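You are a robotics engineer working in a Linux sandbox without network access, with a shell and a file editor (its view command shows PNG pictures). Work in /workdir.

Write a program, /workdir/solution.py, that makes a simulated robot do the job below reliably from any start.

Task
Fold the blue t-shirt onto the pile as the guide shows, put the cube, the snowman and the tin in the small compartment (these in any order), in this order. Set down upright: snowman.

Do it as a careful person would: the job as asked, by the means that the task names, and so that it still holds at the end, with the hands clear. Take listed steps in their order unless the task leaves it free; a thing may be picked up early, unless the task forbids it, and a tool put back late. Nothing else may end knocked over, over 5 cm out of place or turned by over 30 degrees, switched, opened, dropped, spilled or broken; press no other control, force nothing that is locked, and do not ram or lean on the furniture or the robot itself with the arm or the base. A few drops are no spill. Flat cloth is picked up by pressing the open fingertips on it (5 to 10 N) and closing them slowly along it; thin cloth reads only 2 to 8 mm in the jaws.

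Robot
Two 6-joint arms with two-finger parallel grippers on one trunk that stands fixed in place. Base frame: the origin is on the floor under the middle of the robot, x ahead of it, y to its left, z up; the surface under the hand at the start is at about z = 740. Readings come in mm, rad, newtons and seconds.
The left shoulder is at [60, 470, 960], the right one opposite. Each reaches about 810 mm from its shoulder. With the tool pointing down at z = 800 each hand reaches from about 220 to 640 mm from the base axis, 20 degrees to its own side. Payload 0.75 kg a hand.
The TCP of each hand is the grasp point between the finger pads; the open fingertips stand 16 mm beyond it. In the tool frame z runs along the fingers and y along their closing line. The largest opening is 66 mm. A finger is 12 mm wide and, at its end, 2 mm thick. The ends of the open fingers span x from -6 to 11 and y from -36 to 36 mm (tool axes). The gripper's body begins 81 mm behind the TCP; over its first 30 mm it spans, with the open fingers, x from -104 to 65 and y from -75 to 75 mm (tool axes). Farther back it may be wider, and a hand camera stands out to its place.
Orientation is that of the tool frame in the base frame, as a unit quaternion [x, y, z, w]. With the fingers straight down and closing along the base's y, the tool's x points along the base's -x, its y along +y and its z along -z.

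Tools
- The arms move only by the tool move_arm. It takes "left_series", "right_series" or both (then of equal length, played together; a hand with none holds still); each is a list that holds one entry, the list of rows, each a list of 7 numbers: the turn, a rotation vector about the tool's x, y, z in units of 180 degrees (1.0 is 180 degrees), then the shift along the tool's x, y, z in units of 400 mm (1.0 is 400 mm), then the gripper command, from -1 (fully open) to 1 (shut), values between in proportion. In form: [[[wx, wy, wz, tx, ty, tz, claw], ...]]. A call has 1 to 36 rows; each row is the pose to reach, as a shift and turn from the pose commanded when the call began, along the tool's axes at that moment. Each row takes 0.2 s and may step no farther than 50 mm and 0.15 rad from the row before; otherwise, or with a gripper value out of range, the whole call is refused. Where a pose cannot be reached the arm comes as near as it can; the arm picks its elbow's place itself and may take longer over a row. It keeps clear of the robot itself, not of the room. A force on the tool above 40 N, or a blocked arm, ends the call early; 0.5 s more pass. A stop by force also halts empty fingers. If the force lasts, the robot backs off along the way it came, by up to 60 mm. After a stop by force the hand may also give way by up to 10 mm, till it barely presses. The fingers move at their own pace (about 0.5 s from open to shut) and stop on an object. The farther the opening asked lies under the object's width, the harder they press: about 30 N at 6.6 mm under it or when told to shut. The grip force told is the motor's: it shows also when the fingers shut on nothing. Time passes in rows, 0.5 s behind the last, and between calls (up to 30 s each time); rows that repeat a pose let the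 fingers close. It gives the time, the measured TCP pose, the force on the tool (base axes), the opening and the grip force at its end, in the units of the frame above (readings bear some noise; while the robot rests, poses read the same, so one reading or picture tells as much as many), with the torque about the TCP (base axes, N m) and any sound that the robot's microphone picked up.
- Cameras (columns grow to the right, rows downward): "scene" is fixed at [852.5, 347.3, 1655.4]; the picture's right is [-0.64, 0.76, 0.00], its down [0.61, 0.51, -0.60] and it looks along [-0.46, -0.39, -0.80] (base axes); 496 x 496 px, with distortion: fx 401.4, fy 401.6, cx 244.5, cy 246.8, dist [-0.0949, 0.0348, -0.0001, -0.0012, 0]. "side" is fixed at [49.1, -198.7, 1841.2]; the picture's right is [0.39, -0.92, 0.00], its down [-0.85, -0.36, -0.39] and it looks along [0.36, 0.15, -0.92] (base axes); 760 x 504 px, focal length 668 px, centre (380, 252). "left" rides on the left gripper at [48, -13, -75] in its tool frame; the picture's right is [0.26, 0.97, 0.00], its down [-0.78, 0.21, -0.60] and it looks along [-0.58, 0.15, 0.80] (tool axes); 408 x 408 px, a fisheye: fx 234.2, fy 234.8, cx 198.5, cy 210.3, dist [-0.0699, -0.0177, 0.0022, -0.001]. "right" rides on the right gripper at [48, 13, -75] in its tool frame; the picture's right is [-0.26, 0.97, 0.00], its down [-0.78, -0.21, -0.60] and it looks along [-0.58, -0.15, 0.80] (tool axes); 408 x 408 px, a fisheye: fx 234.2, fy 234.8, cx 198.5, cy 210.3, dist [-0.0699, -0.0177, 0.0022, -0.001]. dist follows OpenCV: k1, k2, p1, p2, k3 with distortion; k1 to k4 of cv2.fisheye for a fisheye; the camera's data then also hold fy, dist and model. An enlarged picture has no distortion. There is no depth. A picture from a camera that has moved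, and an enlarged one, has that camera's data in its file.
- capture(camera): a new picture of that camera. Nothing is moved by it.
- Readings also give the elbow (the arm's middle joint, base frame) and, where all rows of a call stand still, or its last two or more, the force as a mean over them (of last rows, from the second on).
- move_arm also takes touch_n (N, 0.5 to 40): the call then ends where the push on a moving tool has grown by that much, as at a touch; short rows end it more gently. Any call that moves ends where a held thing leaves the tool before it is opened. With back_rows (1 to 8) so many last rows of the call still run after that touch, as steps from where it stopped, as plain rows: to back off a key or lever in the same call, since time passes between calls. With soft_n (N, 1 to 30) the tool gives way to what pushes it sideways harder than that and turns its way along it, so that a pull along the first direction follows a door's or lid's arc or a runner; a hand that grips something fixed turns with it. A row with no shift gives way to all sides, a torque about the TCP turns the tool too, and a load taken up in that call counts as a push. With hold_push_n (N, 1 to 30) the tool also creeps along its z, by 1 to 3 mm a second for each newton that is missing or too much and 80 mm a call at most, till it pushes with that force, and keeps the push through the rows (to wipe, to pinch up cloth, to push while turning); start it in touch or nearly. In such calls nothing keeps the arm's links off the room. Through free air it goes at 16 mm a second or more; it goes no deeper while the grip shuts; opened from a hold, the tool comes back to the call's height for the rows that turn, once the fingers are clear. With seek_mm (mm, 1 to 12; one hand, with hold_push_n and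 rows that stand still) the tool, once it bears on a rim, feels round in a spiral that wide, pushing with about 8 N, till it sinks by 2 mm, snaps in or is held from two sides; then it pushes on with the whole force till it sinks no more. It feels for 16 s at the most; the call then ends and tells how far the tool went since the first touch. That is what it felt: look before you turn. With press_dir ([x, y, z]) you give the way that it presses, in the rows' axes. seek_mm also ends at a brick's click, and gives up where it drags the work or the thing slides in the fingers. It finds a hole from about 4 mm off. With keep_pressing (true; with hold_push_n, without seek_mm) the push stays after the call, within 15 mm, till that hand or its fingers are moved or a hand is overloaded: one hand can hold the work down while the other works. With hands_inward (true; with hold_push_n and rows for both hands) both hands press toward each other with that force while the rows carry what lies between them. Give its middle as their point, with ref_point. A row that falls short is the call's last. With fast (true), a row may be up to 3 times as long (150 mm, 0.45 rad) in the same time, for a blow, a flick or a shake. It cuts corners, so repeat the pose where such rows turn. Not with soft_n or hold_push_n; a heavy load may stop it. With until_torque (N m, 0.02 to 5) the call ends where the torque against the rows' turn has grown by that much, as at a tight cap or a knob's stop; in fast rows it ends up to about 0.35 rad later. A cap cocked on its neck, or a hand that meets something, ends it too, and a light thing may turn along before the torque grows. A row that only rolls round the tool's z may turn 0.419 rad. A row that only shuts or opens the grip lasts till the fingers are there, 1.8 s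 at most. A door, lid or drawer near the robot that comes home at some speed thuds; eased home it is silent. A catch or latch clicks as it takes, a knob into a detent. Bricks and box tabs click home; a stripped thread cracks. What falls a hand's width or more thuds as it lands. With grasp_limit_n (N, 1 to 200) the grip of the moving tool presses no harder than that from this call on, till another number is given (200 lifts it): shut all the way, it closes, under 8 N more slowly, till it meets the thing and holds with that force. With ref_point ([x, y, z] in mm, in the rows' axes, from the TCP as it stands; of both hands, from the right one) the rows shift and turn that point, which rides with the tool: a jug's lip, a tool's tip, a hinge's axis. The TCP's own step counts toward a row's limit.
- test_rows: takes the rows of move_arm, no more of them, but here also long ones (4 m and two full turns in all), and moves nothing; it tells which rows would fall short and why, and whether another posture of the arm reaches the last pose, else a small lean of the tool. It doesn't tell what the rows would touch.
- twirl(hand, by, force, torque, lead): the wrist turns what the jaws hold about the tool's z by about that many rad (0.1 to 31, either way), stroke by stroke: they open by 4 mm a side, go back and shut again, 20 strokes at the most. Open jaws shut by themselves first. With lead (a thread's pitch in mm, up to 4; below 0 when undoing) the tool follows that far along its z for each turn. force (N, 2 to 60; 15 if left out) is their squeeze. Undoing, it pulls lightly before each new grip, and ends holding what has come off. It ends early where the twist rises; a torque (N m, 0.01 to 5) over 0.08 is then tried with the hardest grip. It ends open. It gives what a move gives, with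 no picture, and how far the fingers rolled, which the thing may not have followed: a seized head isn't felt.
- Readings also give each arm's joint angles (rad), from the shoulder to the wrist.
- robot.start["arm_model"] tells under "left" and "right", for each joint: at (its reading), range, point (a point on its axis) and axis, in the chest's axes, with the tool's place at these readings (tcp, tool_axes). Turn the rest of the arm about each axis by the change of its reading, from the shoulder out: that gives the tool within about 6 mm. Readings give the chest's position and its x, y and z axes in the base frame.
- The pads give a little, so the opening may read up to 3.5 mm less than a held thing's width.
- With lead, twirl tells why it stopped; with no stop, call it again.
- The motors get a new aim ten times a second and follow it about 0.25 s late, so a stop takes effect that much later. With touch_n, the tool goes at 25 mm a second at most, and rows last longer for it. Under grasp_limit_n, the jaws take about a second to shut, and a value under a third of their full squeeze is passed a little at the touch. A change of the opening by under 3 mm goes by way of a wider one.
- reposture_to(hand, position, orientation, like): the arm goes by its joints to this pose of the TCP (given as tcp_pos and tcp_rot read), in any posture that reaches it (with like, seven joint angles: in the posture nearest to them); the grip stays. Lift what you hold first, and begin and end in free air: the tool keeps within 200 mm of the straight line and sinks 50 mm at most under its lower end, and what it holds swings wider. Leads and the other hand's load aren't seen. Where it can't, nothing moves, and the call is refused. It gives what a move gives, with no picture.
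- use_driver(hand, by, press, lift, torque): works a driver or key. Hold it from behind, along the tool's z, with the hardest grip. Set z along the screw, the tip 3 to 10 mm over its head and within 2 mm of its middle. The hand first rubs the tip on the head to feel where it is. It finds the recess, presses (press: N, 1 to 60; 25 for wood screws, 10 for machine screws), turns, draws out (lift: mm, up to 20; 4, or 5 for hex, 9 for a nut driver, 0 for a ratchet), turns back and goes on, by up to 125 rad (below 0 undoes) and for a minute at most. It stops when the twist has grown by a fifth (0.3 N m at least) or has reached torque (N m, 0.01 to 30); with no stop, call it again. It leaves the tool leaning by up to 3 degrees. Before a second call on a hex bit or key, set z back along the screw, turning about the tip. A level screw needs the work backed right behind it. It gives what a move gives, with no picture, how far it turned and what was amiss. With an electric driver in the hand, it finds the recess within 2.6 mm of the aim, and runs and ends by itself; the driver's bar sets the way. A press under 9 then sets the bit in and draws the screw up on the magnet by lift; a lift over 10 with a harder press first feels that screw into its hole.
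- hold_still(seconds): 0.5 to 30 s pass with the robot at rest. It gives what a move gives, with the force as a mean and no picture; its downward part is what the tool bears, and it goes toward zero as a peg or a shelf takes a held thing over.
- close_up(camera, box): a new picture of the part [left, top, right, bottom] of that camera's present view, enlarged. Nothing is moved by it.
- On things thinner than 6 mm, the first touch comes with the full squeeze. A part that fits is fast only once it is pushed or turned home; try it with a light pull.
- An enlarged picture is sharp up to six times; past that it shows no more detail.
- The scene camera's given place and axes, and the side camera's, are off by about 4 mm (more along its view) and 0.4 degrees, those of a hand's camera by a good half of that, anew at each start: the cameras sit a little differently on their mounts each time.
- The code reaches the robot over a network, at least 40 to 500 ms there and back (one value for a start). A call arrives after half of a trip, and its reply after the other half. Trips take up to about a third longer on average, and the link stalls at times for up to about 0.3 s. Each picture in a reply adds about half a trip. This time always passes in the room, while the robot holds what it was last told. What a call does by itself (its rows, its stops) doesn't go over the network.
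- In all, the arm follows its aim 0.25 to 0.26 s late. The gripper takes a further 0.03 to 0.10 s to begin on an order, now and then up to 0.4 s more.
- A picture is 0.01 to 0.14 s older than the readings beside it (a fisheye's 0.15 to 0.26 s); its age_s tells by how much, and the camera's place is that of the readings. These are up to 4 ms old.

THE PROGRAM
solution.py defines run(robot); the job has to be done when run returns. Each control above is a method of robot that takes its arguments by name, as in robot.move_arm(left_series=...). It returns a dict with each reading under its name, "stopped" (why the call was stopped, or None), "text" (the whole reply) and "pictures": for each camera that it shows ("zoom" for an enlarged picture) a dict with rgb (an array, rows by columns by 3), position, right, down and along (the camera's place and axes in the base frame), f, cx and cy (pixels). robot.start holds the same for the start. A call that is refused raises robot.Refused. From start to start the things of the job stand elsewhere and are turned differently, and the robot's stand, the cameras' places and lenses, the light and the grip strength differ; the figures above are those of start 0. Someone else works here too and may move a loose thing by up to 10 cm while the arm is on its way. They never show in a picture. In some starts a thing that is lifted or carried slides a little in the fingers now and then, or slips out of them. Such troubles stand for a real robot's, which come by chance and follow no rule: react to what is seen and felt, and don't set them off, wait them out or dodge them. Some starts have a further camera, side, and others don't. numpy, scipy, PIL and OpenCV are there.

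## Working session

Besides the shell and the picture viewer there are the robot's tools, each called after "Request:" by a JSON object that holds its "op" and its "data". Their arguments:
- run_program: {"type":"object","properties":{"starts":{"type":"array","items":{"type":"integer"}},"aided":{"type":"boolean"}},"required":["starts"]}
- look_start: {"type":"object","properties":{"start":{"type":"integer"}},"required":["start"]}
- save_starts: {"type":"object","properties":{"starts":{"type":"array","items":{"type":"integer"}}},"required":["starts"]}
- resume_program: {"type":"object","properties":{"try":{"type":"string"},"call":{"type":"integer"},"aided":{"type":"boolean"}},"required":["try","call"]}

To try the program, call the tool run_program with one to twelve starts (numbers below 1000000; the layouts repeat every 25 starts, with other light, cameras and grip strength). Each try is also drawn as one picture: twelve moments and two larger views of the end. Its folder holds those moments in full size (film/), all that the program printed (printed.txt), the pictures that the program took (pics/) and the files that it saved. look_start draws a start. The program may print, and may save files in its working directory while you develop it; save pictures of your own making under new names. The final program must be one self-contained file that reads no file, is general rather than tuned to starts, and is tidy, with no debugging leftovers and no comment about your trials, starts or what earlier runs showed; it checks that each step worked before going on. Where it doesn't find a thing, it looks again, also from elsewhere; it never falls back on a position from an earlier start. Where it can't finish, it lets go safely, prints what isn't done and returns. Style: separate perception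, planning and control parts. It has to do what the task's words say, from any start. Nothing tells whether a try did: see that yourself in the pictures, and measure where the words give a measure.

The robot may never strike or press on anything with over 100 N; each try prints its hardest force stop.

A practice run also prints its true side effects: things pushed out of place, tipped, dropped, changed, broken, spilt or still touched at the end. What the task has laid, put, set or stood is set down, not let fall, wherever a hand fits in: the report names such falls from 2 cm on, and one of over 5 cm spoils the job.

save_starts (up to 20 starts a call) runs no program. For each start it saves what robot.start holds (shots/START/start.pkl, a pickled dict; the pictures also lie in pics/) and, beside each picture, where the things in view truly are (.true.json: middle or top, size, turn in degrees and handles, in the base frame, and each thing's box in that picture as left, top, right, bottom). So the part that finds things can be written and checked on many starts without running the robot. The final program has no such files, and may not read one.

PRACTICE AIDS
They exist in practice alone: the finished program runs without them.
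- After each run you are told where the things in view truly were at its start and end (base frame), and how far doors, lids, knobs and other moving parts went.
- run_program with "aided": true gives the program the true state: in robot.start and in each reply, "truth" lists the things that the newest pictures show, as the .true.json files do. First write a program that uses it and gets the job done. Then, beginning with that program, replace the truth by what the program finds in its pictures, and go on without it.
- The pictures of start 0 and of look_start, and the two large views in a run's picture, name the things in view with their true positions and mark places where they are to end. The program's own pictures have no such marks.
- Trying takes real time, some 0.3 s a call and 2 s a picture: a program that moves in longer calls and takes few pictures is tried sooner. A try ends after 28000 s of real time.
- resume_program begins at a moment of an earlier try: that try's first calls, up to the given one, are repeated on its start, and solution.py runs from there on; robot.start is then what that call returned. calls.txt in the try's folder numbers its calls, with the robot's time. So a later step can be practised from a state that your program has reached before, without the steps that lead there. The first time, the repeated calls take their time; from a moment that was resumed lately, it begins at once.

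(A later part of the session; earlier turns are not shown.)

```bash
cd /workdir; cat src/g_setup.py src/g_sight.py; sed -n 1,200p src/h_job.py
```

```text
# ======================================================================================================================
# The job: getting to know the table and the arms
# ======================================================================================================================

def table_points(x_range, y_range, pitch):
    return Grid(x_range, y_range, pitch).points(TABLE).reshape(-1, 3)


def rest(rig, hand):
    """Takes a hand out of the scene camera's view of the work."""
    work = table_points((250, 700), (-550, 450), 40)
    rig.swing(hand, *rest_pose(rig.arms[hand].chain, hand, rig.scene.position, work))


def map_table(rig):
    for hand in HANDS:
        rest(rig, hand)
    pictures = rig.scene_pictures(table_points((180, 820), (-620, 680), 20), 110)
    rig.table.add(pictures)
    rig.learn_wood("scene", pictures)
    return pictures


def calibrate(rig, hand):
    """Shows the hand's camera the table from varied poses, and learns from that how the arm's readings are off."""
    arm = rig.arms[hand]
    poses = calibration_poses(arm.chain, hand)
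    rig.swing(hand, poses[0][0] + 50 * UP, poses[0][1])
    pictures = []
    for position, rotation in poses:
        rig.move(**{hand: Step(position, rotation)})
        rig.wait()
        first = len(arm.calibration.sightings) < 2
        pictures.append(rig.hand_picture(hand))
        sighting = rig.table.locate(pictures[-1], (35, 12, 4) if first else (10, 4))
        if sighting:
            arm.calibration.learn(arm.q, *sighting)
            arm.position, arm.rotation = arm.calibration.pose(arm.aim_q)
    rig.learn_wood(hand, pictures)
    if len(arm.calibration.sightings) < 4:
        raise Trouble(f"the {hand} hand's camera does not find its place over the table")


def hand_views(rig, hand, points, tiles=(1, 1)):
    """Enlarged pictures from a hand at rest, in columns and rows, that cover these points as far as it sees them."""
    whole = rig.hand_cameras[hand]
    whole.position, whole.axes = rig.arms[hand].calibration.camera(rig.arms[hand].q)
    size, overlap = np.array(whole.rgb.shape[1::-1]), 3 if tiles[1] == 1 else 16
    pixels = np.clip(whole.project(points), 8, size - 8)
    low, span = pixels.min(0), np.ptp(pixels, axis=0) / tiles
    boxes = [np.r_[np.maximum(low + cell * span - overlap, 0), np.minimum(low + (cell + 1) * span + overlap, size)]
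             for cell in map(np.array, np.ndindex(*tiles))]
    return [rig.hand_picture(hand, [int(v) for v in box]) for box in boxes]


def look_down(rig, centre, radius, height=420.0, hands=HANDS, tiles=(1, 1)):
    """Empty hands look down at a part of the table. Gives each one's pictures."""
    closest = 170 if len(hands) > 1 else 0
    poses = {hand: view_pose(rig.arms[hand].chain, centre, height, closest, rig.guide) for hand in hands}
    for hand, arm in rig.arms.items():
        if hand not in hands and arm.least_gap is None and SIDE[hand] * arm.position[1] < 300:
            stand_by(rig, hand)
    rig.travel(**{hand: Step(*pose, OPEN) for hand, pose in poses.items()})
    for hand in hands:
        if not rig.arms[hand].synced:
            rig.swing(hand, *poses[hand])
    rig.wait()
    ring = np.array([at(centre[:2] + radius * direction(a), TABLE) for a in range(0, 360, 20)])
    return [hand_views(rig, hand, ring, tiles) for hand in hands]
class Sight:
    """Looks at things with the hands' cameras, and keeps where they were last seen."""

    def __init__(self, rig):
        self.rig, self.things, self.shirt, self.stacked = rig, {}, None, False
        self.hamper, self.hamper_pictures, self.pile_in_hamper = None, None, ((Hamper.PILE, 0.0), 0.0)
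        views = look_down(rig, np.array([420.0, 0.0]), 300, 430)
        self.edge = table_edge(views[0] + views[1])
        rig.guide = Guide(look_down(rig, np.array([600.0, -40.0]), 280, 400, ("left",))[0])
        offset = np.mean([arm.calibration.x[9] for arm in rig.arms.values()])
        self.near = max(270 + offset, min(self.edge + 10, 322 + offset))
        self.middle = np.array([self.near + 170, 0.0])

    def obstacles(self, but=None):
        things = [thing for kind, thing in self.things.items() if kind is not but]
        return Obstacles(self.rig.guide, things, self.shirt, self.hamper)

    def see_shirt(self, z=TABLE + 4):
        for shift in ((0, 0), (0, -170), (0, 170), (-120, 0)):
            centre = self.middle + shift
            try:
                views = look_down(self.rig, centre, 290, 430, HANDS, (2, 1))
                self.shirt = Shirt(Grid.around(centre, 290), views, z)
                return self.shirt
            except Trouble as trouble:
                last = trouble
        raise last

    def see_hamper(self, expected=None):
        """Looks with the right hand, from the expected x, y and heading on, till it is right above the hamper."""
        *first, angle = expected or (*self.hamper.origin, self.hamper.angle)
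        places = [np.add(first, shift) for shift in ((0, 0), (0, 0), (0, -130), (0, 130), (90, 0), (-90, 0))]
        for centre in places:
            pictures = look_down(self.rig, centre, 225, 400, ("right",))[0]
            hamper = find_hamper(pictures, centre, self.stacked, self.edge, angle)
            if hamper is None:
                continue
            places[1][:] = hamper.origin
            if hamper.contrast > 0.1 and (norm(hamper.origin - centre) < 45 or centre is not places[0]):
                self.hamper, self.hamper_pictures = hamper, pictures
                return hamper
        raise Trouble("the hamper is not in sight")

    @property
    def pile(self):
        """The pile's frame; it goes along with the hamper."""
        offset, twist = self.pile_in_hamper
        return Frame(self.hamper.world(*offset), self.hamper.angle + twist)

    def measure_pile(self):
        """Takes the pile's place from the last look at the hamper."""
        top = top_garment(self.pile, self.hamper_pictures, Hamper.PILE_TOP - 8, PILE_COLOUR)
        if top is None:
            raise Trouble("the pile is not in sight")
        self.pile_in_hamper = self.hamper.local(top.frame.origin), top.frame.angle - self.hamper.angle
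        return top.frame

    def stacked_shirt(self):
        """The shirt as it lay on the pile at the last look at the hamper, or None."""
        shirt = top_garment(self.pile, self.hamper_pictures, Hamper.PILE_TOP + 12, SHIRT_COLOUR)
        self.stacked = shirt is not None
        return shirt

    def best_sighting(self, kind, pictures, centre, radius, floor=TABLE, skip=()):
        grid = Grid.around(centre, radius, 4.0)
        places = grid.points(floor)
        keep = (places[..., 0] > self.edge) & (self.rig.guide.room(places[..., None, :], np.zeros(1)) > 10)
        for point in skip:
            keep &= np.linalg.norm(places[..., :2] - point, axis=-1) > 45
        if self.stacked:
            keep &= np.linalg.norm(places[..., :2] - self.pile.origin, axis=-1) > 110
        keep[0, 0] = True
        return max((Thing(kind, picture, places[keep][:, :2], floor) for picture in pictures),
                   key=lambda thing: thing.score)

    def see_closely(self, kinds, centre, floor=TABLE, hand="left"):
        """Looks from close above for one of these kinds of things. Gives the thing, or None."""
        for _ in range(3):
            pictures = look_down(self.rig, centre, 85, 250, (hand,))[0]
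            thing = max((self.best_sighting(kind, pictures, centre, 45, floor) for kind in kinds),
                        key=lambda thing: thing.score / thing.kind.least)
            if norm(thing.xy - centre) < 30 or thing.score < 0.6 * thing.kind.least:
                break
            centre = thing.xy
        if not thing.found:
            return None
        self.things[thing.kind] = thing
        return thing

    def search(self, kinds, first=()):
        """Looks over the table from one place after another, and closely at what might be one of these things."""
        missing = list(kinds)
        shifts = ((20, 220), (-70, 60), (60, 420), (130, 80), (-90, 330), (0, -120), (0, 560))
        for centre in [*first, *(self.middle + shifts)]:
            pictures = look_down(self.rig, centre, 250, 400, ("left",), (2, 2))[0]
            checked = [thing.xy for kind, thing in self.things.items() if kind not in missing]
            for _ in range(5):
                guess = max((self.best_sighting(kind, pictures, centre, 230, skip=checked) for kind in KINDS),
                            key=lambda thing: thing.score)
                if guess.score < 0.22:
                    break
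                thing = self.see_closely(KINDS, guess.xy)
                checked.append(guess.xy)
                missing = [kind for kind in missing if not thing or kind is not thing.kind]
                if not missing:
                    return
        raise Trouble(f"the {missing[0].name} is not in sight")

    def see_thing(self, kind):
        last = self.things[kind]
        if not self.see_closely([kind], last.xy, last.floor):
            self.search([kind], [last.xy])
        return self.things[kind]


# ======================================================================================================================
# The job
# ======================================================================================================================

class Job:
    """The steps of the job, each followed by a look at what it has done."""

    WORK_LEFT, WORK_RIGHT = 290.0, -245.0
    FLAT = ((326, 3800), (324, 3000), (322, 1500))  # least length and sleeve area; less is asked as the rounds go on
    TOLERANCES = (16, 19, 22, 22, 22)  # for the shirt on the pile, at each try

    def __init__(self, rig):
        self.rig, self.sight = rig, None
        self.home, self.faults, self.loaded = None, None, []
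        self.rounds_left, self.leader, self.missed_corners = 40, "left", 0

    def survey(self):
        map_table(self.rig)
        for hand in HANDS:
            calibrate(self.rig, hand)
            stand_by(self.rig, hand)
        self.sight = Sight(self.rig)
        self.sight.see_shirt()
        self.sight.see_hamper((self.sight.middle[0] + 30, -380.0, None))
        self.sight.search(KINDS)

    def attempt(self, step, *arguments, tries=3):
        """Tries a step again, with free hands, as long as it runs into trouble."""
        for left in range(tries - 1, -1, -1):
            try:
                return step(*arguments)
            except SETBACKS:
                self.free_hands()
                if not left:
                    raise

    def free_hands(self):
        """Lets go of everything and lifts the hands. Cloth that hangs from them is first drawn out on the table."""
        arms = self.rig.arms
        holding = [hand for hand, arm in arms.items() if arm.least_gap == CLOTH_GAP and arm.position[2] > TABLE + 30]
        with contextlib.suppress(*SETBACKS):
            release(self.rig, [hand for hand in HANDS if hand not in holding])
            if holding:
                self.lay_down(holding)
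        with contextlib.suppress(*SETBACKS):
            release(self.rig, holding)

    def lay_down(self, hands):
        if len(hands) == 1:
            stand_by(self.rig, OTHER[hands[0]])
        places = [(30, 110, 900), (-70, 110, 765)] if len(hands) > 1 else [(0, -70, 980), (-10, 20, 830), (-20, 130, 760)]
        self.rig.glide(**{hand: [(at(self.sight.middle + (x, SIDE[hand] * y), z), -SIDE[hand] * 55) for x, y, z in places]
                          for hand in hands})

    # Making room

    def clear_table(self):
        """Moves the small things and the hamper aside, as far as they are where the shirt is to be spread."""
        sight, shoulder = self.sight, self.rig.arms["left"].chain.shoulder[:2]
        for kind in sorted(KINDS, key=lambda kind: norm(sight.things[kind].xy - shoulder)):
            self.attempt(self.park, kind, tries=4)
        self.attempt(self.make_hamper_room)

    def park(self, kind):
        sight, chain = self.sight, self.rig.arms["left"].chain
        if sight.see_thing(kind).xy[1] > self.WORK_LEFT:
            return
        grid, obstacles = Grid((sight.edge + 6, 680), (280, 660), 2.0), sight.obstacles(kind)
        pictures = look_down(self.rig, np.array([sight.middle[0], 460.0]), 240, 420, ("left",))[0]
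        spots = parking_spots(chain, table_top(*grid.view(pictures, TABLE)), grid, obstacles, sight.edge + 55)
        if not spots:
            raise Trouble(f"there is no free place for the {kind.name}")
        self.move_thing(Transfer(chain, sight.see_thing(kind), spots, obstacles), TABLE)

    def move_thing(self, plan, floor):
        kind = plan.thing.kind
        pick_up(self.rig, plan)
        set_down(self.rig, plan)
        self.sight.things[kind].xy = plan.goal[:2]
        if not self.sight.see_closely([kind], plan.goal[:2], floor):
            raise Trouble(f"the {kind.name} does not stand where it was set down")

    def make_hamper_room(self):
        hamper = self.sight.see_hamper()
        intrusion = hamper.world(*Hamper.rim(20.0)[0].T)[:, 1].max() - self.WORK_RIGHT
        if intrusion > 0:
            self.move_hamper([(max(hamper.origin[0], 425.0), hamper.origin[1] - intrusion - 25, hamper.angle)])

    def move_hamper(self, poses):
        """Slides the hamper on from where it was just seen, and checks that it got there."""
        hamper = self.sight.hamper
        self.home = self.home or (*hamper.origin, hamper.angle)
        slide_hamper(self.rig, hamper, poses)
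        hamper = self.sight.see_hamper(poses[-1])
        if norm(hamper.origin - poses[-1][:2]) > 20 or abs(wrap(hamper.angle - poses[-1][2])) > 10:
            raise Trouble("the hamper did not follow the hand")

    def turn_hamper(self, goal, lane):
        """Takes the hamper to a pose; it is turned round on the way, with its middle no farther left than `lane`."""
        hamper = self.sight.see_hamper()
        angle, poses = hamper.angle, [goal]
        if abs(angle - goal[2]) > 45:
            place = max(405.0, self.sight.edge + 150), min(hamper.origin[1], goal[1], lane)
            poses = [(*place, angle), (*place, goal[2]), (goal[0], place[1], goal[2]), goal]
        self.move_hamper(poses)

    # Spreading the shirt

    def spread(self):
        """Works the shirt till it lies flat, face down, with its hem toward the robot."""
        tried = []
        while True:
            shirt = self.sight.see_shirt()
            hem = len(shirt.points) > SPREAD_AREA and shirt.square_end((222, 278), range(360))
            sleeves = min(len(shirt.sleeve(side)) for side in (1, -1)) if hem else 0
            least_length, least_sleeve = self.FLAT[min(len(tried) // 5, 2)]
            flat = hem and shirt.length > least_length and sleeves > least_sleeve
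            if flat and abs(wrap(shirt.frame.angle)) < 15 and not shirt.print_shows:
                return shirt
            if self.rounds_left <= 0:
                raise Trouble("the t-shirt does not come to lie flat")
            self.rounds_left -= 1
            halved = sleeves > 700 and abs(wrap(shirt.frame.angle)) > 140
            name, step, grips = self.way_to_spread(shirt, halved, tried)
            tried.append(name)
            try:
                step(grips)
            except SETBACKS:
                self.free_hands()

    def way_to_spread(self, shirt, halved, tried):
        """The most promising way that the hands can reach. Ways that lead round in a circle are left out."""
        ways, hamper = [], self.sight.hamper
        if len(tried) < 4 or {"cuff", "far cuff", "corner"} & set(tried[-4:]):
            if halved:
                ways.append(("folded shoulders", self.lay_by_shoulders, folded_shoulder_grips(shirt)))
            if len(shirt.points) > SPREAD_AREA and not shirt.print_shows:
                ways.append(("shoulders", self.lay_by_shoulders, open_shoulder_grips(shirt)))
                if not tried or "shoulders" not in tried[-1]:
                    ways.append(("sleeves", self.lay_by_sleeves, sleeve_grips(shirt)))
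        cuffs = cuff_grips(shirt, halved, hamper)
        ways += [("cuff", self.lay_by_corner, {hand: grip}) for hand, grip in cuffs]
        ways += [("far cuff", self.hand_over, {OTHER[hand]: grip}) for hand, grip in cuffs]
        ways = [way for way in ways if way[2] and tried[-2:] != [way[0]] * 2]
        hand = OTHER[self.leader]
        tips = tip_grips(shirt, hand, hamper)[:3]
        tips = tips[::-1] if self.missed_corners % 4 > 1 else tips
        for way in ways + [("corner", self.lay_by_corner, {hand: grip}) for grip in tips]:
            if orient_grips(self.rig.arms, way[2], self.rig.guide) < 250:
                return way
        choices = [{hand: grip} for hand in HANDS for grip in tip_grips(shirt, hand, hamper)]
        return "far corner", self.hand_over, min(choices, key=lambda c: orient_grips(self.rig.arms, c, self.rig.guide))

    def take_corner(self, grips):
        """One hand takes a corner of the shirt while the other stands by. Gives that hand."""
        hand, = grips
        stand_by(self.rig, OTHER[hand])
        self.missed_corners += 1
        pinch(self.rig, grips, 45, 2)
        self.missed_corners = 0
        return hand

    def drag(self, hand, way):
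        """Lifts a corner and takes it through places and yaws, given as for the right hand, with x from `near` on."""
        arm, mirror = self.rig.arms[hand], -SIDE[hand]
        way = [((self.sight.near + x, mirror * y, z), mirror * yaw) for x, y, z, yaw in way]
        self.rig.glide(**{hand: [(arm.position + 90 * UP, yaw_of(arm.rotation))] + way})

    def hand_over(self, grips):
        """One hand drags a corner across the table and lays it down, and the other goes on with that corner."""
        hand = self.take_corner(grips)
        self.drag(hand, [(150, -170, 1130, 40), (130, -190, 1020, 40), (90, -20, 860, 55), (80, 100, 752, 60)])
        place = self.rig.arms[hand].position[:2] - (0, SIDE[hand] * 25)
        let_go(self.rig, {hand: 80 * UP})
        shirt = self.sight.see_shirt()
        corner = min((tip for tip, _ in shirt.tips()), key=lambda tip: norm(tip - place))
        self.lay_by_corner({OTHER[hand]: hanging_grip(shirt, corner)})

    def drag_out(self, hand, twist):
        """A hand hangs the shirt and drags it to its own side, so that the other sleeve trails. Gives that end."""
        stand_by(self.rig, OTHER[hand])
        way = [(150, 0, 1050, 50), (130, 130, 1190, 60), (130, 170, 1080, 60), (150, 50, 1030, 55), (150, -230, 950, 35)]
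        self.drag(hand, np.add(way, (0, 0, 0, twist)))
        centre = np.array([self.sight.near + 150, -SIDE[hand] * 40])
        return Shirt(Grid.around(centre, 170), look_down(self.rig, centre, 170, 330, (OTHER[hand],)))

    def lay_by_corner(self, grips):
        """One hand drags the shirt out by a corner, and the other takes the end that trails."""
        hand = self.leader = self.take_corner(grips)
        for twist in (0, -50):
            shirt = self.drag_out(hand, twist)
            corner, is_cuff = trailing_corner(shirt, -SIDE[hand])
            if is_cuff:
                break
        self.lay_by_sleeves({OTHER[hand]: corner_grip(shirt, corner)}, twist)

    def lay_by_sleeves(self, grips, twist=0.0):
        """Hangs the shirt by both sleeves and lays it toward the robot. The shoulders come to lie over the body."""
        rig, near = self.rig, self.sight.near
        pinch(rig, grips, tries=2)
```

```bash
cd /workdir; sed -n 200,400p src/h_job.py; cat src/e_plan0.py
```

```text
        pinch(rig, grips, tries=2)
        span, ways = min(norm(rig.arms["left"].position - rig.arms["right"].position) + 30, 290), {}
        for hand, arm in rig.arms.items():
            rise, yaw = (60, 60) if hand in grips else (40, 60 + twist)
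            ways[hand] = [(arm.position + rise * UP, yaw_of(arm.rotation)),
                          ((near + 270, SIDE[hand] * span / 2, 1040), -SIDE[hand] * yaw)]
        rig.glide(lean=15, **ways)
        span = stretch(rig, 430)
        rig.glide(lean=15, **abreast(rig, [(near + 320, 0, 990), (near + 180, 0, 830), (near + 50, 0, 756)], span))
        let_go(rig, {hand: np.array([0, SIDE[hand] * 15, 60]) for hand in HANDS}, 35)

    def lay_by_shoulders(self, grips):
        """Hangs the shirt by its shoulders and lays it away from the robot, hem first."""
        rig, near = self.rig, self.sight.near
        pinch(rig, grips, tries=2)
        span = np.clip(norm(rig.arms["left"].position - rig.arms["right"].position), 225, 265)
        rig.glide(**{hand: [(arm.position + 50 * UP, yaw_of(arm.rotation))]
                     + [((near + x, SIDE[hand] * span / 2, z), -SIDE[hand] * 72) for x, z in ((100, 1000), (5, 1100))]
                     for hand, arm in rig.arms.items()})
        span = stretch(rig, 315, 6)
        stations = [(near - 25, 0, 1060), (near + 60, 0, 1000), (near + 190, 0, 830), (near + 280, 0, 750)]
        rig.glide(**abreast(rig, stations, span))
        lay_off(rig, {hand: direction(0) for hand in HANDS}, 28)

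    # Folding it

    def see_in_frame(self, shirt):
        """Looks at the shirt again, in the frame that it had when it lay flat."""
        now = self.sight.see_shirt()
        now.set_frame(shirt.frame)
        now.width = shirt.width
        return now

    def fold_side(self, shirt, hand):
        """Folds the side next to a hand in, by its cuff and, if that does not follow, by the corner of its hem."""
        rig, side = self.rig, SIDE[hand]
        for _ in range(5):
            if len(shirt.sleeve(side)) > 300:
                grip, plan = cuff_grip(shirt, side), cuff_fold_steps
            elif (side * shirt.v[shirt.u < 70]).max() > HEM_LINE + 24:
                grip, plan = hem_grip(shirt, side), hem_fold_steps
            else:
                return shirt
            self.fold_in(shirt, hand, grip, plan)
            shirt = self.see_in_frame(shirt)
        raise Trouble("a side of the t-shirt does not stay folded in")

    def fold_in(self, shirt, hand, grip, plan):
        try:
            pinch(self.rig, {hand: grip}, tries=2)
            take_over(self.rig, {hand: plan(self.rig.arms[hand], shirt, grip, SIDE[hand])})
            lay_off(self.rig, {hand: -SIDE[hand] * shirt.frame.across}, 32)
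        except SETBACKS:
            self.free_hands()

    def fold(self):
        """Spreads the shirt, folds its sides in and then its length. Gives the packet and where its hem's sides are."""
        shirt = self.spread()
        for hand in HANDS:
            shirt = self.fold_side(shirt, hand)
        for _ in range(3):
            if not 120 < shirt.centre_on_sides(15, 280) < 180 or shirt.u.max() < 300:
                break
            shirt.length = shirt.u.max()
            grips, hem = collar_grips(shirt), shirt.frame.world(32, shirt.across(32))
            try:
                pinch(self.rig, grips, tries=2)
                take_over(self.rig, length_fold_steps(self.rig.arms, shirt, grips))
                lay_off(self.rig, {hand: -shirt.frame.along for hand in HANDS}, 36)
                return self.see_packet(shirt.frame), hem
            except SETBACKS:
                self.free_hands()
                shirt = self.see_in_frame(shirt)
        raise Trouble("the t-shirt does not lie folded to the pile's size")

    def see_packet(self, frame):
        packet = self.sight.see_shirt(TABLE + 10)
        packet.set_frame(frame)
        packet.centre_on_sides(packet.u.min() + 25, packet.u.max() - 45)
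        if not (150 < np.ptp(packet.u) < 205 and 135 < np.ptp(packet.v) < 195):
            raise Trouble("the t-shirt does not lie folded to the pile's size")
        return packet

    # Laying it on the pile

    def stack(self, tolerance):
        """Folds the shirt, brings the hamper beside it, lays the shirt on the pile and tells if it lies well there."""
        sight = self.sight
        self.clear_table()
        self.attempt(self.take_back)
        packet, hem = self.fold()
        right_edge = packet.points[:, 1].min()
        self.attempt(self.turn_hamper, (max(372.0, sight.edge + 50), right_edge - 145, 180.0), right_edge - 215)
        self.attempt(self.carry, packet.frame, hem, sight.measure_pile(), tries=2)
        self.attempt(self.pat, tries=2)
        sight.see_hamper()
        shirt = sight.stacked_shirt()
        if shirt is None:
            raise Trouble("the t-shirt did not come to lie on the pile")
        self.faults = shirt.faults(sight.pile, self.TOLERANCES[-1])
        return not shirt.faults(sight.pile, tolerance)

    def carry(self, frame, hem, pile):
        rig, sight = self.rig, self.sight
        carry = Carry(self.see_packet(frame), hem, sight.edge)
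        pinch(rig, carry.grips, 40, 2)
        take_over(rig, carry.steps(rig.arms, pile))
        sight.stacked, sight.shirt = True, None
        draw_out(rig, {hand: -SIDE[hand] * pile.across for hand in HANDS}, 46, 0.85 * carry.opening)

    def pat(self):
        stand_by(self.rig, "left")
        first, *steps = pat_steps(self.rig.arms["right"], self.sight.pile)
        self.rig.travel(right=first)
        self.rig.move(right=steps)

    def take_back(self):
        """If the shirt is on the pile, the right hand lifts it off and lays it on the table."""
        rig, sight = self.rig, self.sight
        self.faults, shirt = None, sight.stacked_shirt()
        if shirt is None:
            return
        grip = take_back_grip(shirt, sight.pile)
        pinch(rig, dict(right=grip), 45, 2)
        yaw, goal = yaw_of(grip.rotation), sight.middle + (0, 80)
        rig.glide(right=[(at(grip.point, 940), yaw), (at(grip.point + (0, 60), 1090), yaw), (at(goal, 1070), 50),
                         (at(goal - (40, 110), 790), 40)])
        let_go(rig, dict(right=80 * UP))
        sight.stacked, self.leader = False, "left"
        sight.see_hamper()
        if sight.stacked_shirt():
            raise Trouble("the t-shirt does not come off the pile")

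    # Filling the small compartment

    def load(self, kind):
        sight = self.sight
        spot = compartment_spot(sight.see_hamper(), kind)
        thing = sight.see_thing(kind)
        self.move_thing(Transfer(self.rig.arms["left"].chain, thing, [spot], sight.obstacles(kind)), Hamper.FLOOR)
        self.loaded.append(kind)

    def check_compartment(self, hand):
        """Keeps as loaded the things that this hand's camera sees standing in the small compartment."""
        sight = self.sight
        for kind in list(self.loaded):
            thing = sight.see_closely([kind], compartment_spot(sight.hamper, kind)[0][:2], Hamper.FLOOR, hand)
            if not (thing and sight.hamper.in_compartment(thing.xy)):
                self.loaded.remove(kind)

    def fill(self):
        self.attempt(self.turn_hamper, (max(425.0, self.sight.edge + 165), 0.0, 180.0), 0.0, tries=4)
        for _ in range(2):
            for kind in KINDS:
                if kind not in self.loaded:
                    self.attempt(self.load, kind, tries=4)
            self.check_compartment("left")
            if len(self.loaded) == len(KINDS):
                return

    # All of it

    def do(self):
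        self.attempt(self.survey, tries=2)
        for tolerance in self.TOLERANCES:
            try:
                if self.stack(tolerance) or self.rounds_left < 10:
                    break
            except SETBACKS:
                self.free_hands()
        if self.faults is None:
            raise Trouble("the t-shirt could not be folded onto the pile")
        self.fill()

    def tidy_up(self):
        """Slides the hamper back to where it stood, and takes the hands away."""
        self.free_hands()
        if self.home is not None:
            self.attempt(self.turn_hamper, self.home, -250.0, tries=4)
            self.home = None
            self.check_compartment("right")
        for hand in HANDS:
            stand_by(self.rig, hand)

    def left_undone(self):
        shirt = ["it is not on the pile"] if self.faults is None else self.faults
        return ([f"the t-shirt: {fault}" for fault in shirt]
                + [f"the {kind.name} is not seen in the small compartment" for kind in KINDS if kind not in self.loaded]
                + ["the hamper is not back in its place"] * (self.home is not None))


def run(robot):
    job = Job(Rig(robot))
    for part in (job.do, job.tidy_up):
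        try:
            part()
        except SETBACKS as trouble:
            print(f"Stopped: {trouble}")
    print("\n".join(f"Not done: {item}" for item in job.left_undone()) or "Done.")
# ======================================================================================================================
# Planning: postures
# ======================================================================================================================

ROW_SECONDS, ROW_EASY_TURN = 0.2, 0.135


class Step:
    """A waypoint of one hand. What is left out stays as it is; `press` is the force to bear on what lies below."""

    def __init__(self, position=None, rotation=None, opening=None, press=0.0, speed=230.0, seconds=0.0):
        self.position = None if position is None else np.array(position, float)
        self.rotation, self.opening, self.press, self.speed, self.seconds = rotation, opening, press, speed, seconds


def bearing(chain, position):
    """The heading from an arm's shoulder to a point."""
    return heading(np.asarray(position)[:2] - chain.shoulder[:2])


def posture_guess(chain, position, rotation):
    """Joint angles with the elbow up, near those for this pose."""
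    toward, sense = bearing(chain, position), chain.axes[0, 2]
    yaw = heading(-left_of(rotation[:2, 1]))
    return np.array([sense * np.radians(toward), 0.3, 1.6, 0.0, 1.1, -sense * np.radians(wrap(yaw - toward))])


def hidden_share(chain, q, eye, points):
    """The share of the points that an arm in this posture hides from the eye."""
    tip, rot, _, joints = chain.forward(q)
    body = tip - 125 * rot[:, 2]
    parts = [(joints[0] - 60 * UP, joints[1], 70), (joints[1], joints[2], 55), (joints[2], joints[4], 55),
             (joints[4], body, 70), (body, body - 50 * rot[:, 0], 90), (body, tip, 45)]
    rays = unit(points - eye)
    hidden = np.zeros(len(points), bool)
    for a, b, radius in parts:
        offsets = np.linspace(a, b, 8) - eye
        hidden |= ((offsets ** 2).sum(1) - (rays @ offsets.T) ** 2 < radius ** 2).any(1)
    return hidden.mean()


def rest_pose(chain, hand, eye, points):
    """A pose beside the work from which the arm hides the least of these points."""
    bearings = (0, 30, 60, 90, 115) if hand == "left" else (0, 20, 40)
    options = []
    for toward in bearings:
        for radius, z in ((250, 940), (430, 920)):
            position = at(chain.shoulder[:2] + radius * direction(toward), z)
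            q = chain.inverse(position, tool(toward), posture_guess(chain, position, tool(toward)))
            options.append((hidden_share(chain, q, eye, points) + abs(toward) * 2e-4, position, tool(toward)))
    return min(options, key=lambda option: option[0])[1:]


def clearance(arms, poses):
    """The room between the two arms at these poses, given by hand."""
    (a, a_radii), (b, b_radii) = [arms[hand].chain.balls(*poses[hand]) for hand in HANDS]
    return (np.linalg.norm(a[:, None] - b, axis=-1) - a_radii[:, None] - b_radii).min()


def kept_apart(arms, ways, room=14.0):
    """Tips the hands of two lists of Steps away from each other wherever they would come too close."""
    for pair in zip(*[ways[hand] for hand in HANDS]):
        axis = at(left_of(unit((pair[0].position - pair[1].position)[:2])), 0)
        for angle in np.radians(np.arange(0, 25, 1.0)):
            poses = {hand: (step.position, turn(SIDE[hand] * angle * axis) @ step.rotation)
                     for hand, step in zip(HANDS, pair)}
            if clearance(arms, poses) > room:
                break
        for hand, step in zip(HANDS, pair):
            step.rotation = poses[hand][1]
    return ways


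def leaned(chain, position, rotation):
    """The rotation, pitched about its closing line just as far as the arm needs to reach the position."""
    options = [rotation @ turn([0, np.radians(sense * lean), 0]) for lean in np.arange(0, 46, 2.5) for sense in (-1, 1)]
    strains = chain.strain(np.asarray(position, float), np.array(options)[:, :, 2])
    return options[np.maximum(strains, 0).argmin()]


def tilted(chain, position, yaw, lean=0.0):
    """The hand at this yaw, leaning away from its shoulder by as near to `lean` as the arm can."""
    toward = direction(bearing(chain, position))
    leans = np.radians(np.arange(-15.0, 80.0, 0.5))
    strains = chain.strain(np.asarray(position, float), np.c_[np.outer(np.sin(leans), toward), -np.cos(leans)])
    best = leans[(np.maximum(strains, 0) + 0.01 * np.abs(leans - np.radians(lean))).argmin()]
    return turn(-best * at(left_of(toward), 0)) @ tool(yaw)


def eased(chain, position, rotation):
    """The rotation, tipped toward or away from the shoulder just as far as the arm needs to reach the position."""
    axis = at(left_of(direction(bearing(chain, position))), 0)
    angles = np.radians([sense * angle for angle in np.arange(0, 50, 1.5) for sense in (-1, 1)])
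    options = np.array([turn(angle * axis) @ rotation for angle in angles])
    return options[np.maximum(chain.strain(np.asarray(position, float), options[:, :, 2]), 0).argmin()]


def reachable(chain, position, rotation, **more):
    """The Step to a pose; where tipping the hand is not enough to reach it, it lies a little nearer to the shoulder."""
    for nearer in range(0, 31, 3):
        place = position + nearer * unit(chain.shoulder - position) * (1, 1, 0)
        step = Step(place, eased(chain, place, rotation), **more)
        if chain.strain(place, step.rotation[:, 2]) <= 0 or norm(place - chain.shoulder) < 600:
            break
    return step


def yaw_of(rotation):
    """The yaw that a leaning hand has once it is set upright."""
    axis = np.cross(rotation[:, 2], -UP)
    return heading(-(turn(unit(axis) * np.arccos(np.clip(-rotation[2, 2], -1, 1))) @ rotation)[:, 0])


def lean_of(rotation):
    return float(np.degrees(np.arccos(np.clip(-rotation[2, 2], -1, 1))))


class Grip:
    """Where to take hold: the point, the heading to close along and how far that may be off, and the opening.

    With `scoop` the fingers slant toward that heading by so many degrees, with `pitch` across it. The hand goes on to
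    `end` as it closes.
    """

    def __init__(self, point, closing, opening, slack=20.0, z=TABLE + 2, scoop=0.0, pitch=0.0, yaw=None):
        self.point, self.closing, self.opening = np.array(point[:2], float), closing, opening
        self.slack, self.z, self.scoop, self.pitch, self.yaw = slack, z, scoop, pitch, yaw
        self.end, self.inward, self.rotation = self.point, np.zeros(2), None

    @classmethod
    def on_edge(cls, edge, inward, bite, margin=7.0, **more):
        """One finger lands `bite` inside a cloth's edge and stays there while the other sweeps the edge up to it."""
        grip = cls(edge + (bite - margin) / 2 * inward, heading(inward), bite + margin, **more)
        grip.opening /= np.cos(np.radians(grip.scoop))
        grip.end, grip.inward = edge + (bite - 2) * inward, inward
        return grip

    def deeper(self):
        """The same grip with a larger bite."""
        grip, sweeps = copy.copy(self), norm(self.end - self.point) > 0
        grip.point, grip.end = self.point + (5 if sweeps else 9) * self.inward, self.end + 9 * self.inward
        grip.opening = min(self.opening + 8, OPEN)
        return grip

    def options(self, chain, guide):
        """Rotations of the hand for this grip, the best first, each with its cost."""
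        position, options = at(self.point, self.z), []
        pitches = np.arange(-35.0, 46.0, 5.0)
        for offset in np.arange(-self.slack, self.slack + 1, 5.0):
            slant = turn(-np.radians(self.scoop) * at(direction(self.closing + offset + 90), 0))
            for yaw in (self.closing + offset + 90, self.closing + offset - 90):
                if self.yaw is not None and abs(wrap(yaw - self.yaw)) > 90:
                    continue
                roll = abs(wrap(yaw - bearing(chain, position)))
                fingers = np.c_[np.outer(np.sin(np.radians(pitches)), direction(yaw)), -np.cos(np.radians(pitches))]
                for pitch, strain in zip(pitches, chain.strain(position, fingers @ slant.T)):
                    cost = 20 * max(strain, 0) + 0.4 * abs(pitch - self.pitch) + 0.5 * abs(offset) + 0.15 * roll
                    options.append((cost + 3 * max(0, roll - 120), yaw, pitch, slant))
        options.sort(key=lambda option: option[0])
        options = [(cost, slant @ tool(yaw, pitch)) for cost, yaw, pitch, slant in options[:150]]
        return [(cost + 3 * max(-guide.room(*chain.balls(position, rotation)), 0), rotation)
                for cost, rotation in options]


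def orient_grips(arms, grips, guide):
    """Gives each Grip its rotation, such that two hands stay clear of each other. Returns the cost."""
    options = {hand: grip.options(arms[hand].chain, guide) for hand, grip in grips.items()}
    if len(grips) == 1:
        (hand, grip), = grips.items()
        cost, grip.rotation = min(options[hand], key=lambda option: option[0])
        return cost
    balls = {hand: [arms[hand].chain.balls(at(grips[hand].end, grips[hand].z), rotation) for _, rotation in choice]
             for hand, choice in options.items()}
    left, right = [np.array([centres for centres, _ in balls[hand]], np.float32) for hand in HANDS]
    radii = balls["left"][0][1]
    rooms = np.array([(np.linalg.norm(one[:, None] - right[:, None], axis=-1) - radii[:, None] - radii).min((1, 2))
                      for one in left])
    costs = np.add.outer(*[[cost for cost, _ in options[hand]] for hand in HANDS]) + 8 * np.maximum(18 - rooms, 0)
    for hand, index in zip(HANDS, np.unravel_index(costs.argmin(), costs.shape)):
        grips[hand].rotation = options[hand][index][1]
    return costs.min()


def glide_steps(arms, ways, speed, lean):
    """One Step a row for each hand along its way, a list of (position, yaw); the hands lean as their reach asks."""
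    count = max(map(len, ways.values()))
    marks = np.linspace(0, count, 12 * count + 1)
    poses, cost = {}, np.full(len(marks) - 1, 1e-6)
    for hand, way in ways.items():
        arm = arms[hand]
        knots = np.array([[*arm.position, yaw_of(arm.rotation)]] + [[*position, yaw] for position, yaw in way])
        toward = np.array([bearing(arm.chain, knot) for knot in knots])
        knots[:, 3] = toward + wrap(knots[:, 3] - toward)
        path = np.array([np.interp(marks, np.arange(len(knots)), column) for column in knots.T]).T
        shifts = np.linalg.norm(np.diff(path[:, :3], axis=0), axis=1)
        rotations = [tilted(arm.chain, point[:3], point[3], lean) for point in path]
        mismatch = turn_vector(rotations[0].T @ arm.rotation)
        fading = np.clip(1 - np.r_[0, np.cumsum(shifts + 1e-3)] / min(90.0, shifts.sum() + 1e-3), 0, 1)
        rotations = [rotation @ turn(share * mismatch) for rotation, share in zip(rotations, fading)]
        turns = np.array([norm(turn_vector(a.T @ b)) for a, b in zip(rotations, rotations[1:])])
        cost = np.maximum(cost, np.maximum(shifts / (speed * ROW_SECONDS), turns / ROW_EASY_TURN))
        poses[hand] = path[:, :3], rotations
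    clock = np.r_[0, np.cumsum(cost)]
    ticks = np.interp(np.linspace(0, clock[-1], int(np.ceil(clock[-1])) + 1)[1:], clock, np.arange(len(marks)))
    steps = {hand: [] for hand in ways}
    for tick in ticks:
        k = min(int(tick), len(marks) - 2)
        for hand, (path, rotations) in poses.items():
            rotation = rotations[k] @ turn((tick - k) * turn_vector(rotations[k].T @ rotations[k + 1]))
            steps[hand].append(Step(path[k] + (tick - k) * (path[k + 1] - path[k]), rotation))
    return steps


def view_pose(chain, target, height, closest=150.0, guide=None):
    """A pose from which the hand's camera looks down on the target, past the fingers, as steeply as it can."""
    toward = bearing(chain, target)
    for back in np.arange(closest, 600, 10.0):
        eye = at(np.asarray(target)[:2] - back * direction(toward), TABLE + height)
        rotation = tool(toward, np.degrees(np.arctan2(back, height)) - 5)
        position = eye - rotation @ (48, 0, -91)
        clear = guide is None or guide.room(*chain.balls(position, rotation)) > 15
        if clear and chain.strain(position, rotation[:, 2]) < -8:
            break
    return position, rotation


def calibration_poses(chain, hand):
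    """Varied poses low over the table, from which the hand's camera sees bare wood."""
    poses = []
    for x, y, z, twist, pitch in ((400, 230, 900, 0, 0), (320, 190, 880, -65, 0), (480, 170, 890, 10, 30),
                                  (430, 110, 880, 70, 0), (330, 0, 880, -40, 25), (470, 40, 890, 20, 35),
                                  (380, 90, 870, -70, 10), (520, 260, 890, 55, 15)):
        position = np.array([x, SIDE[hand] * y, z], float)
        rotation = tool(bearing(chain, position) + SIDE[hand] * twist, pitch)
        poses.append((position, leaned(chain, position, rotation)))
    return poses
```

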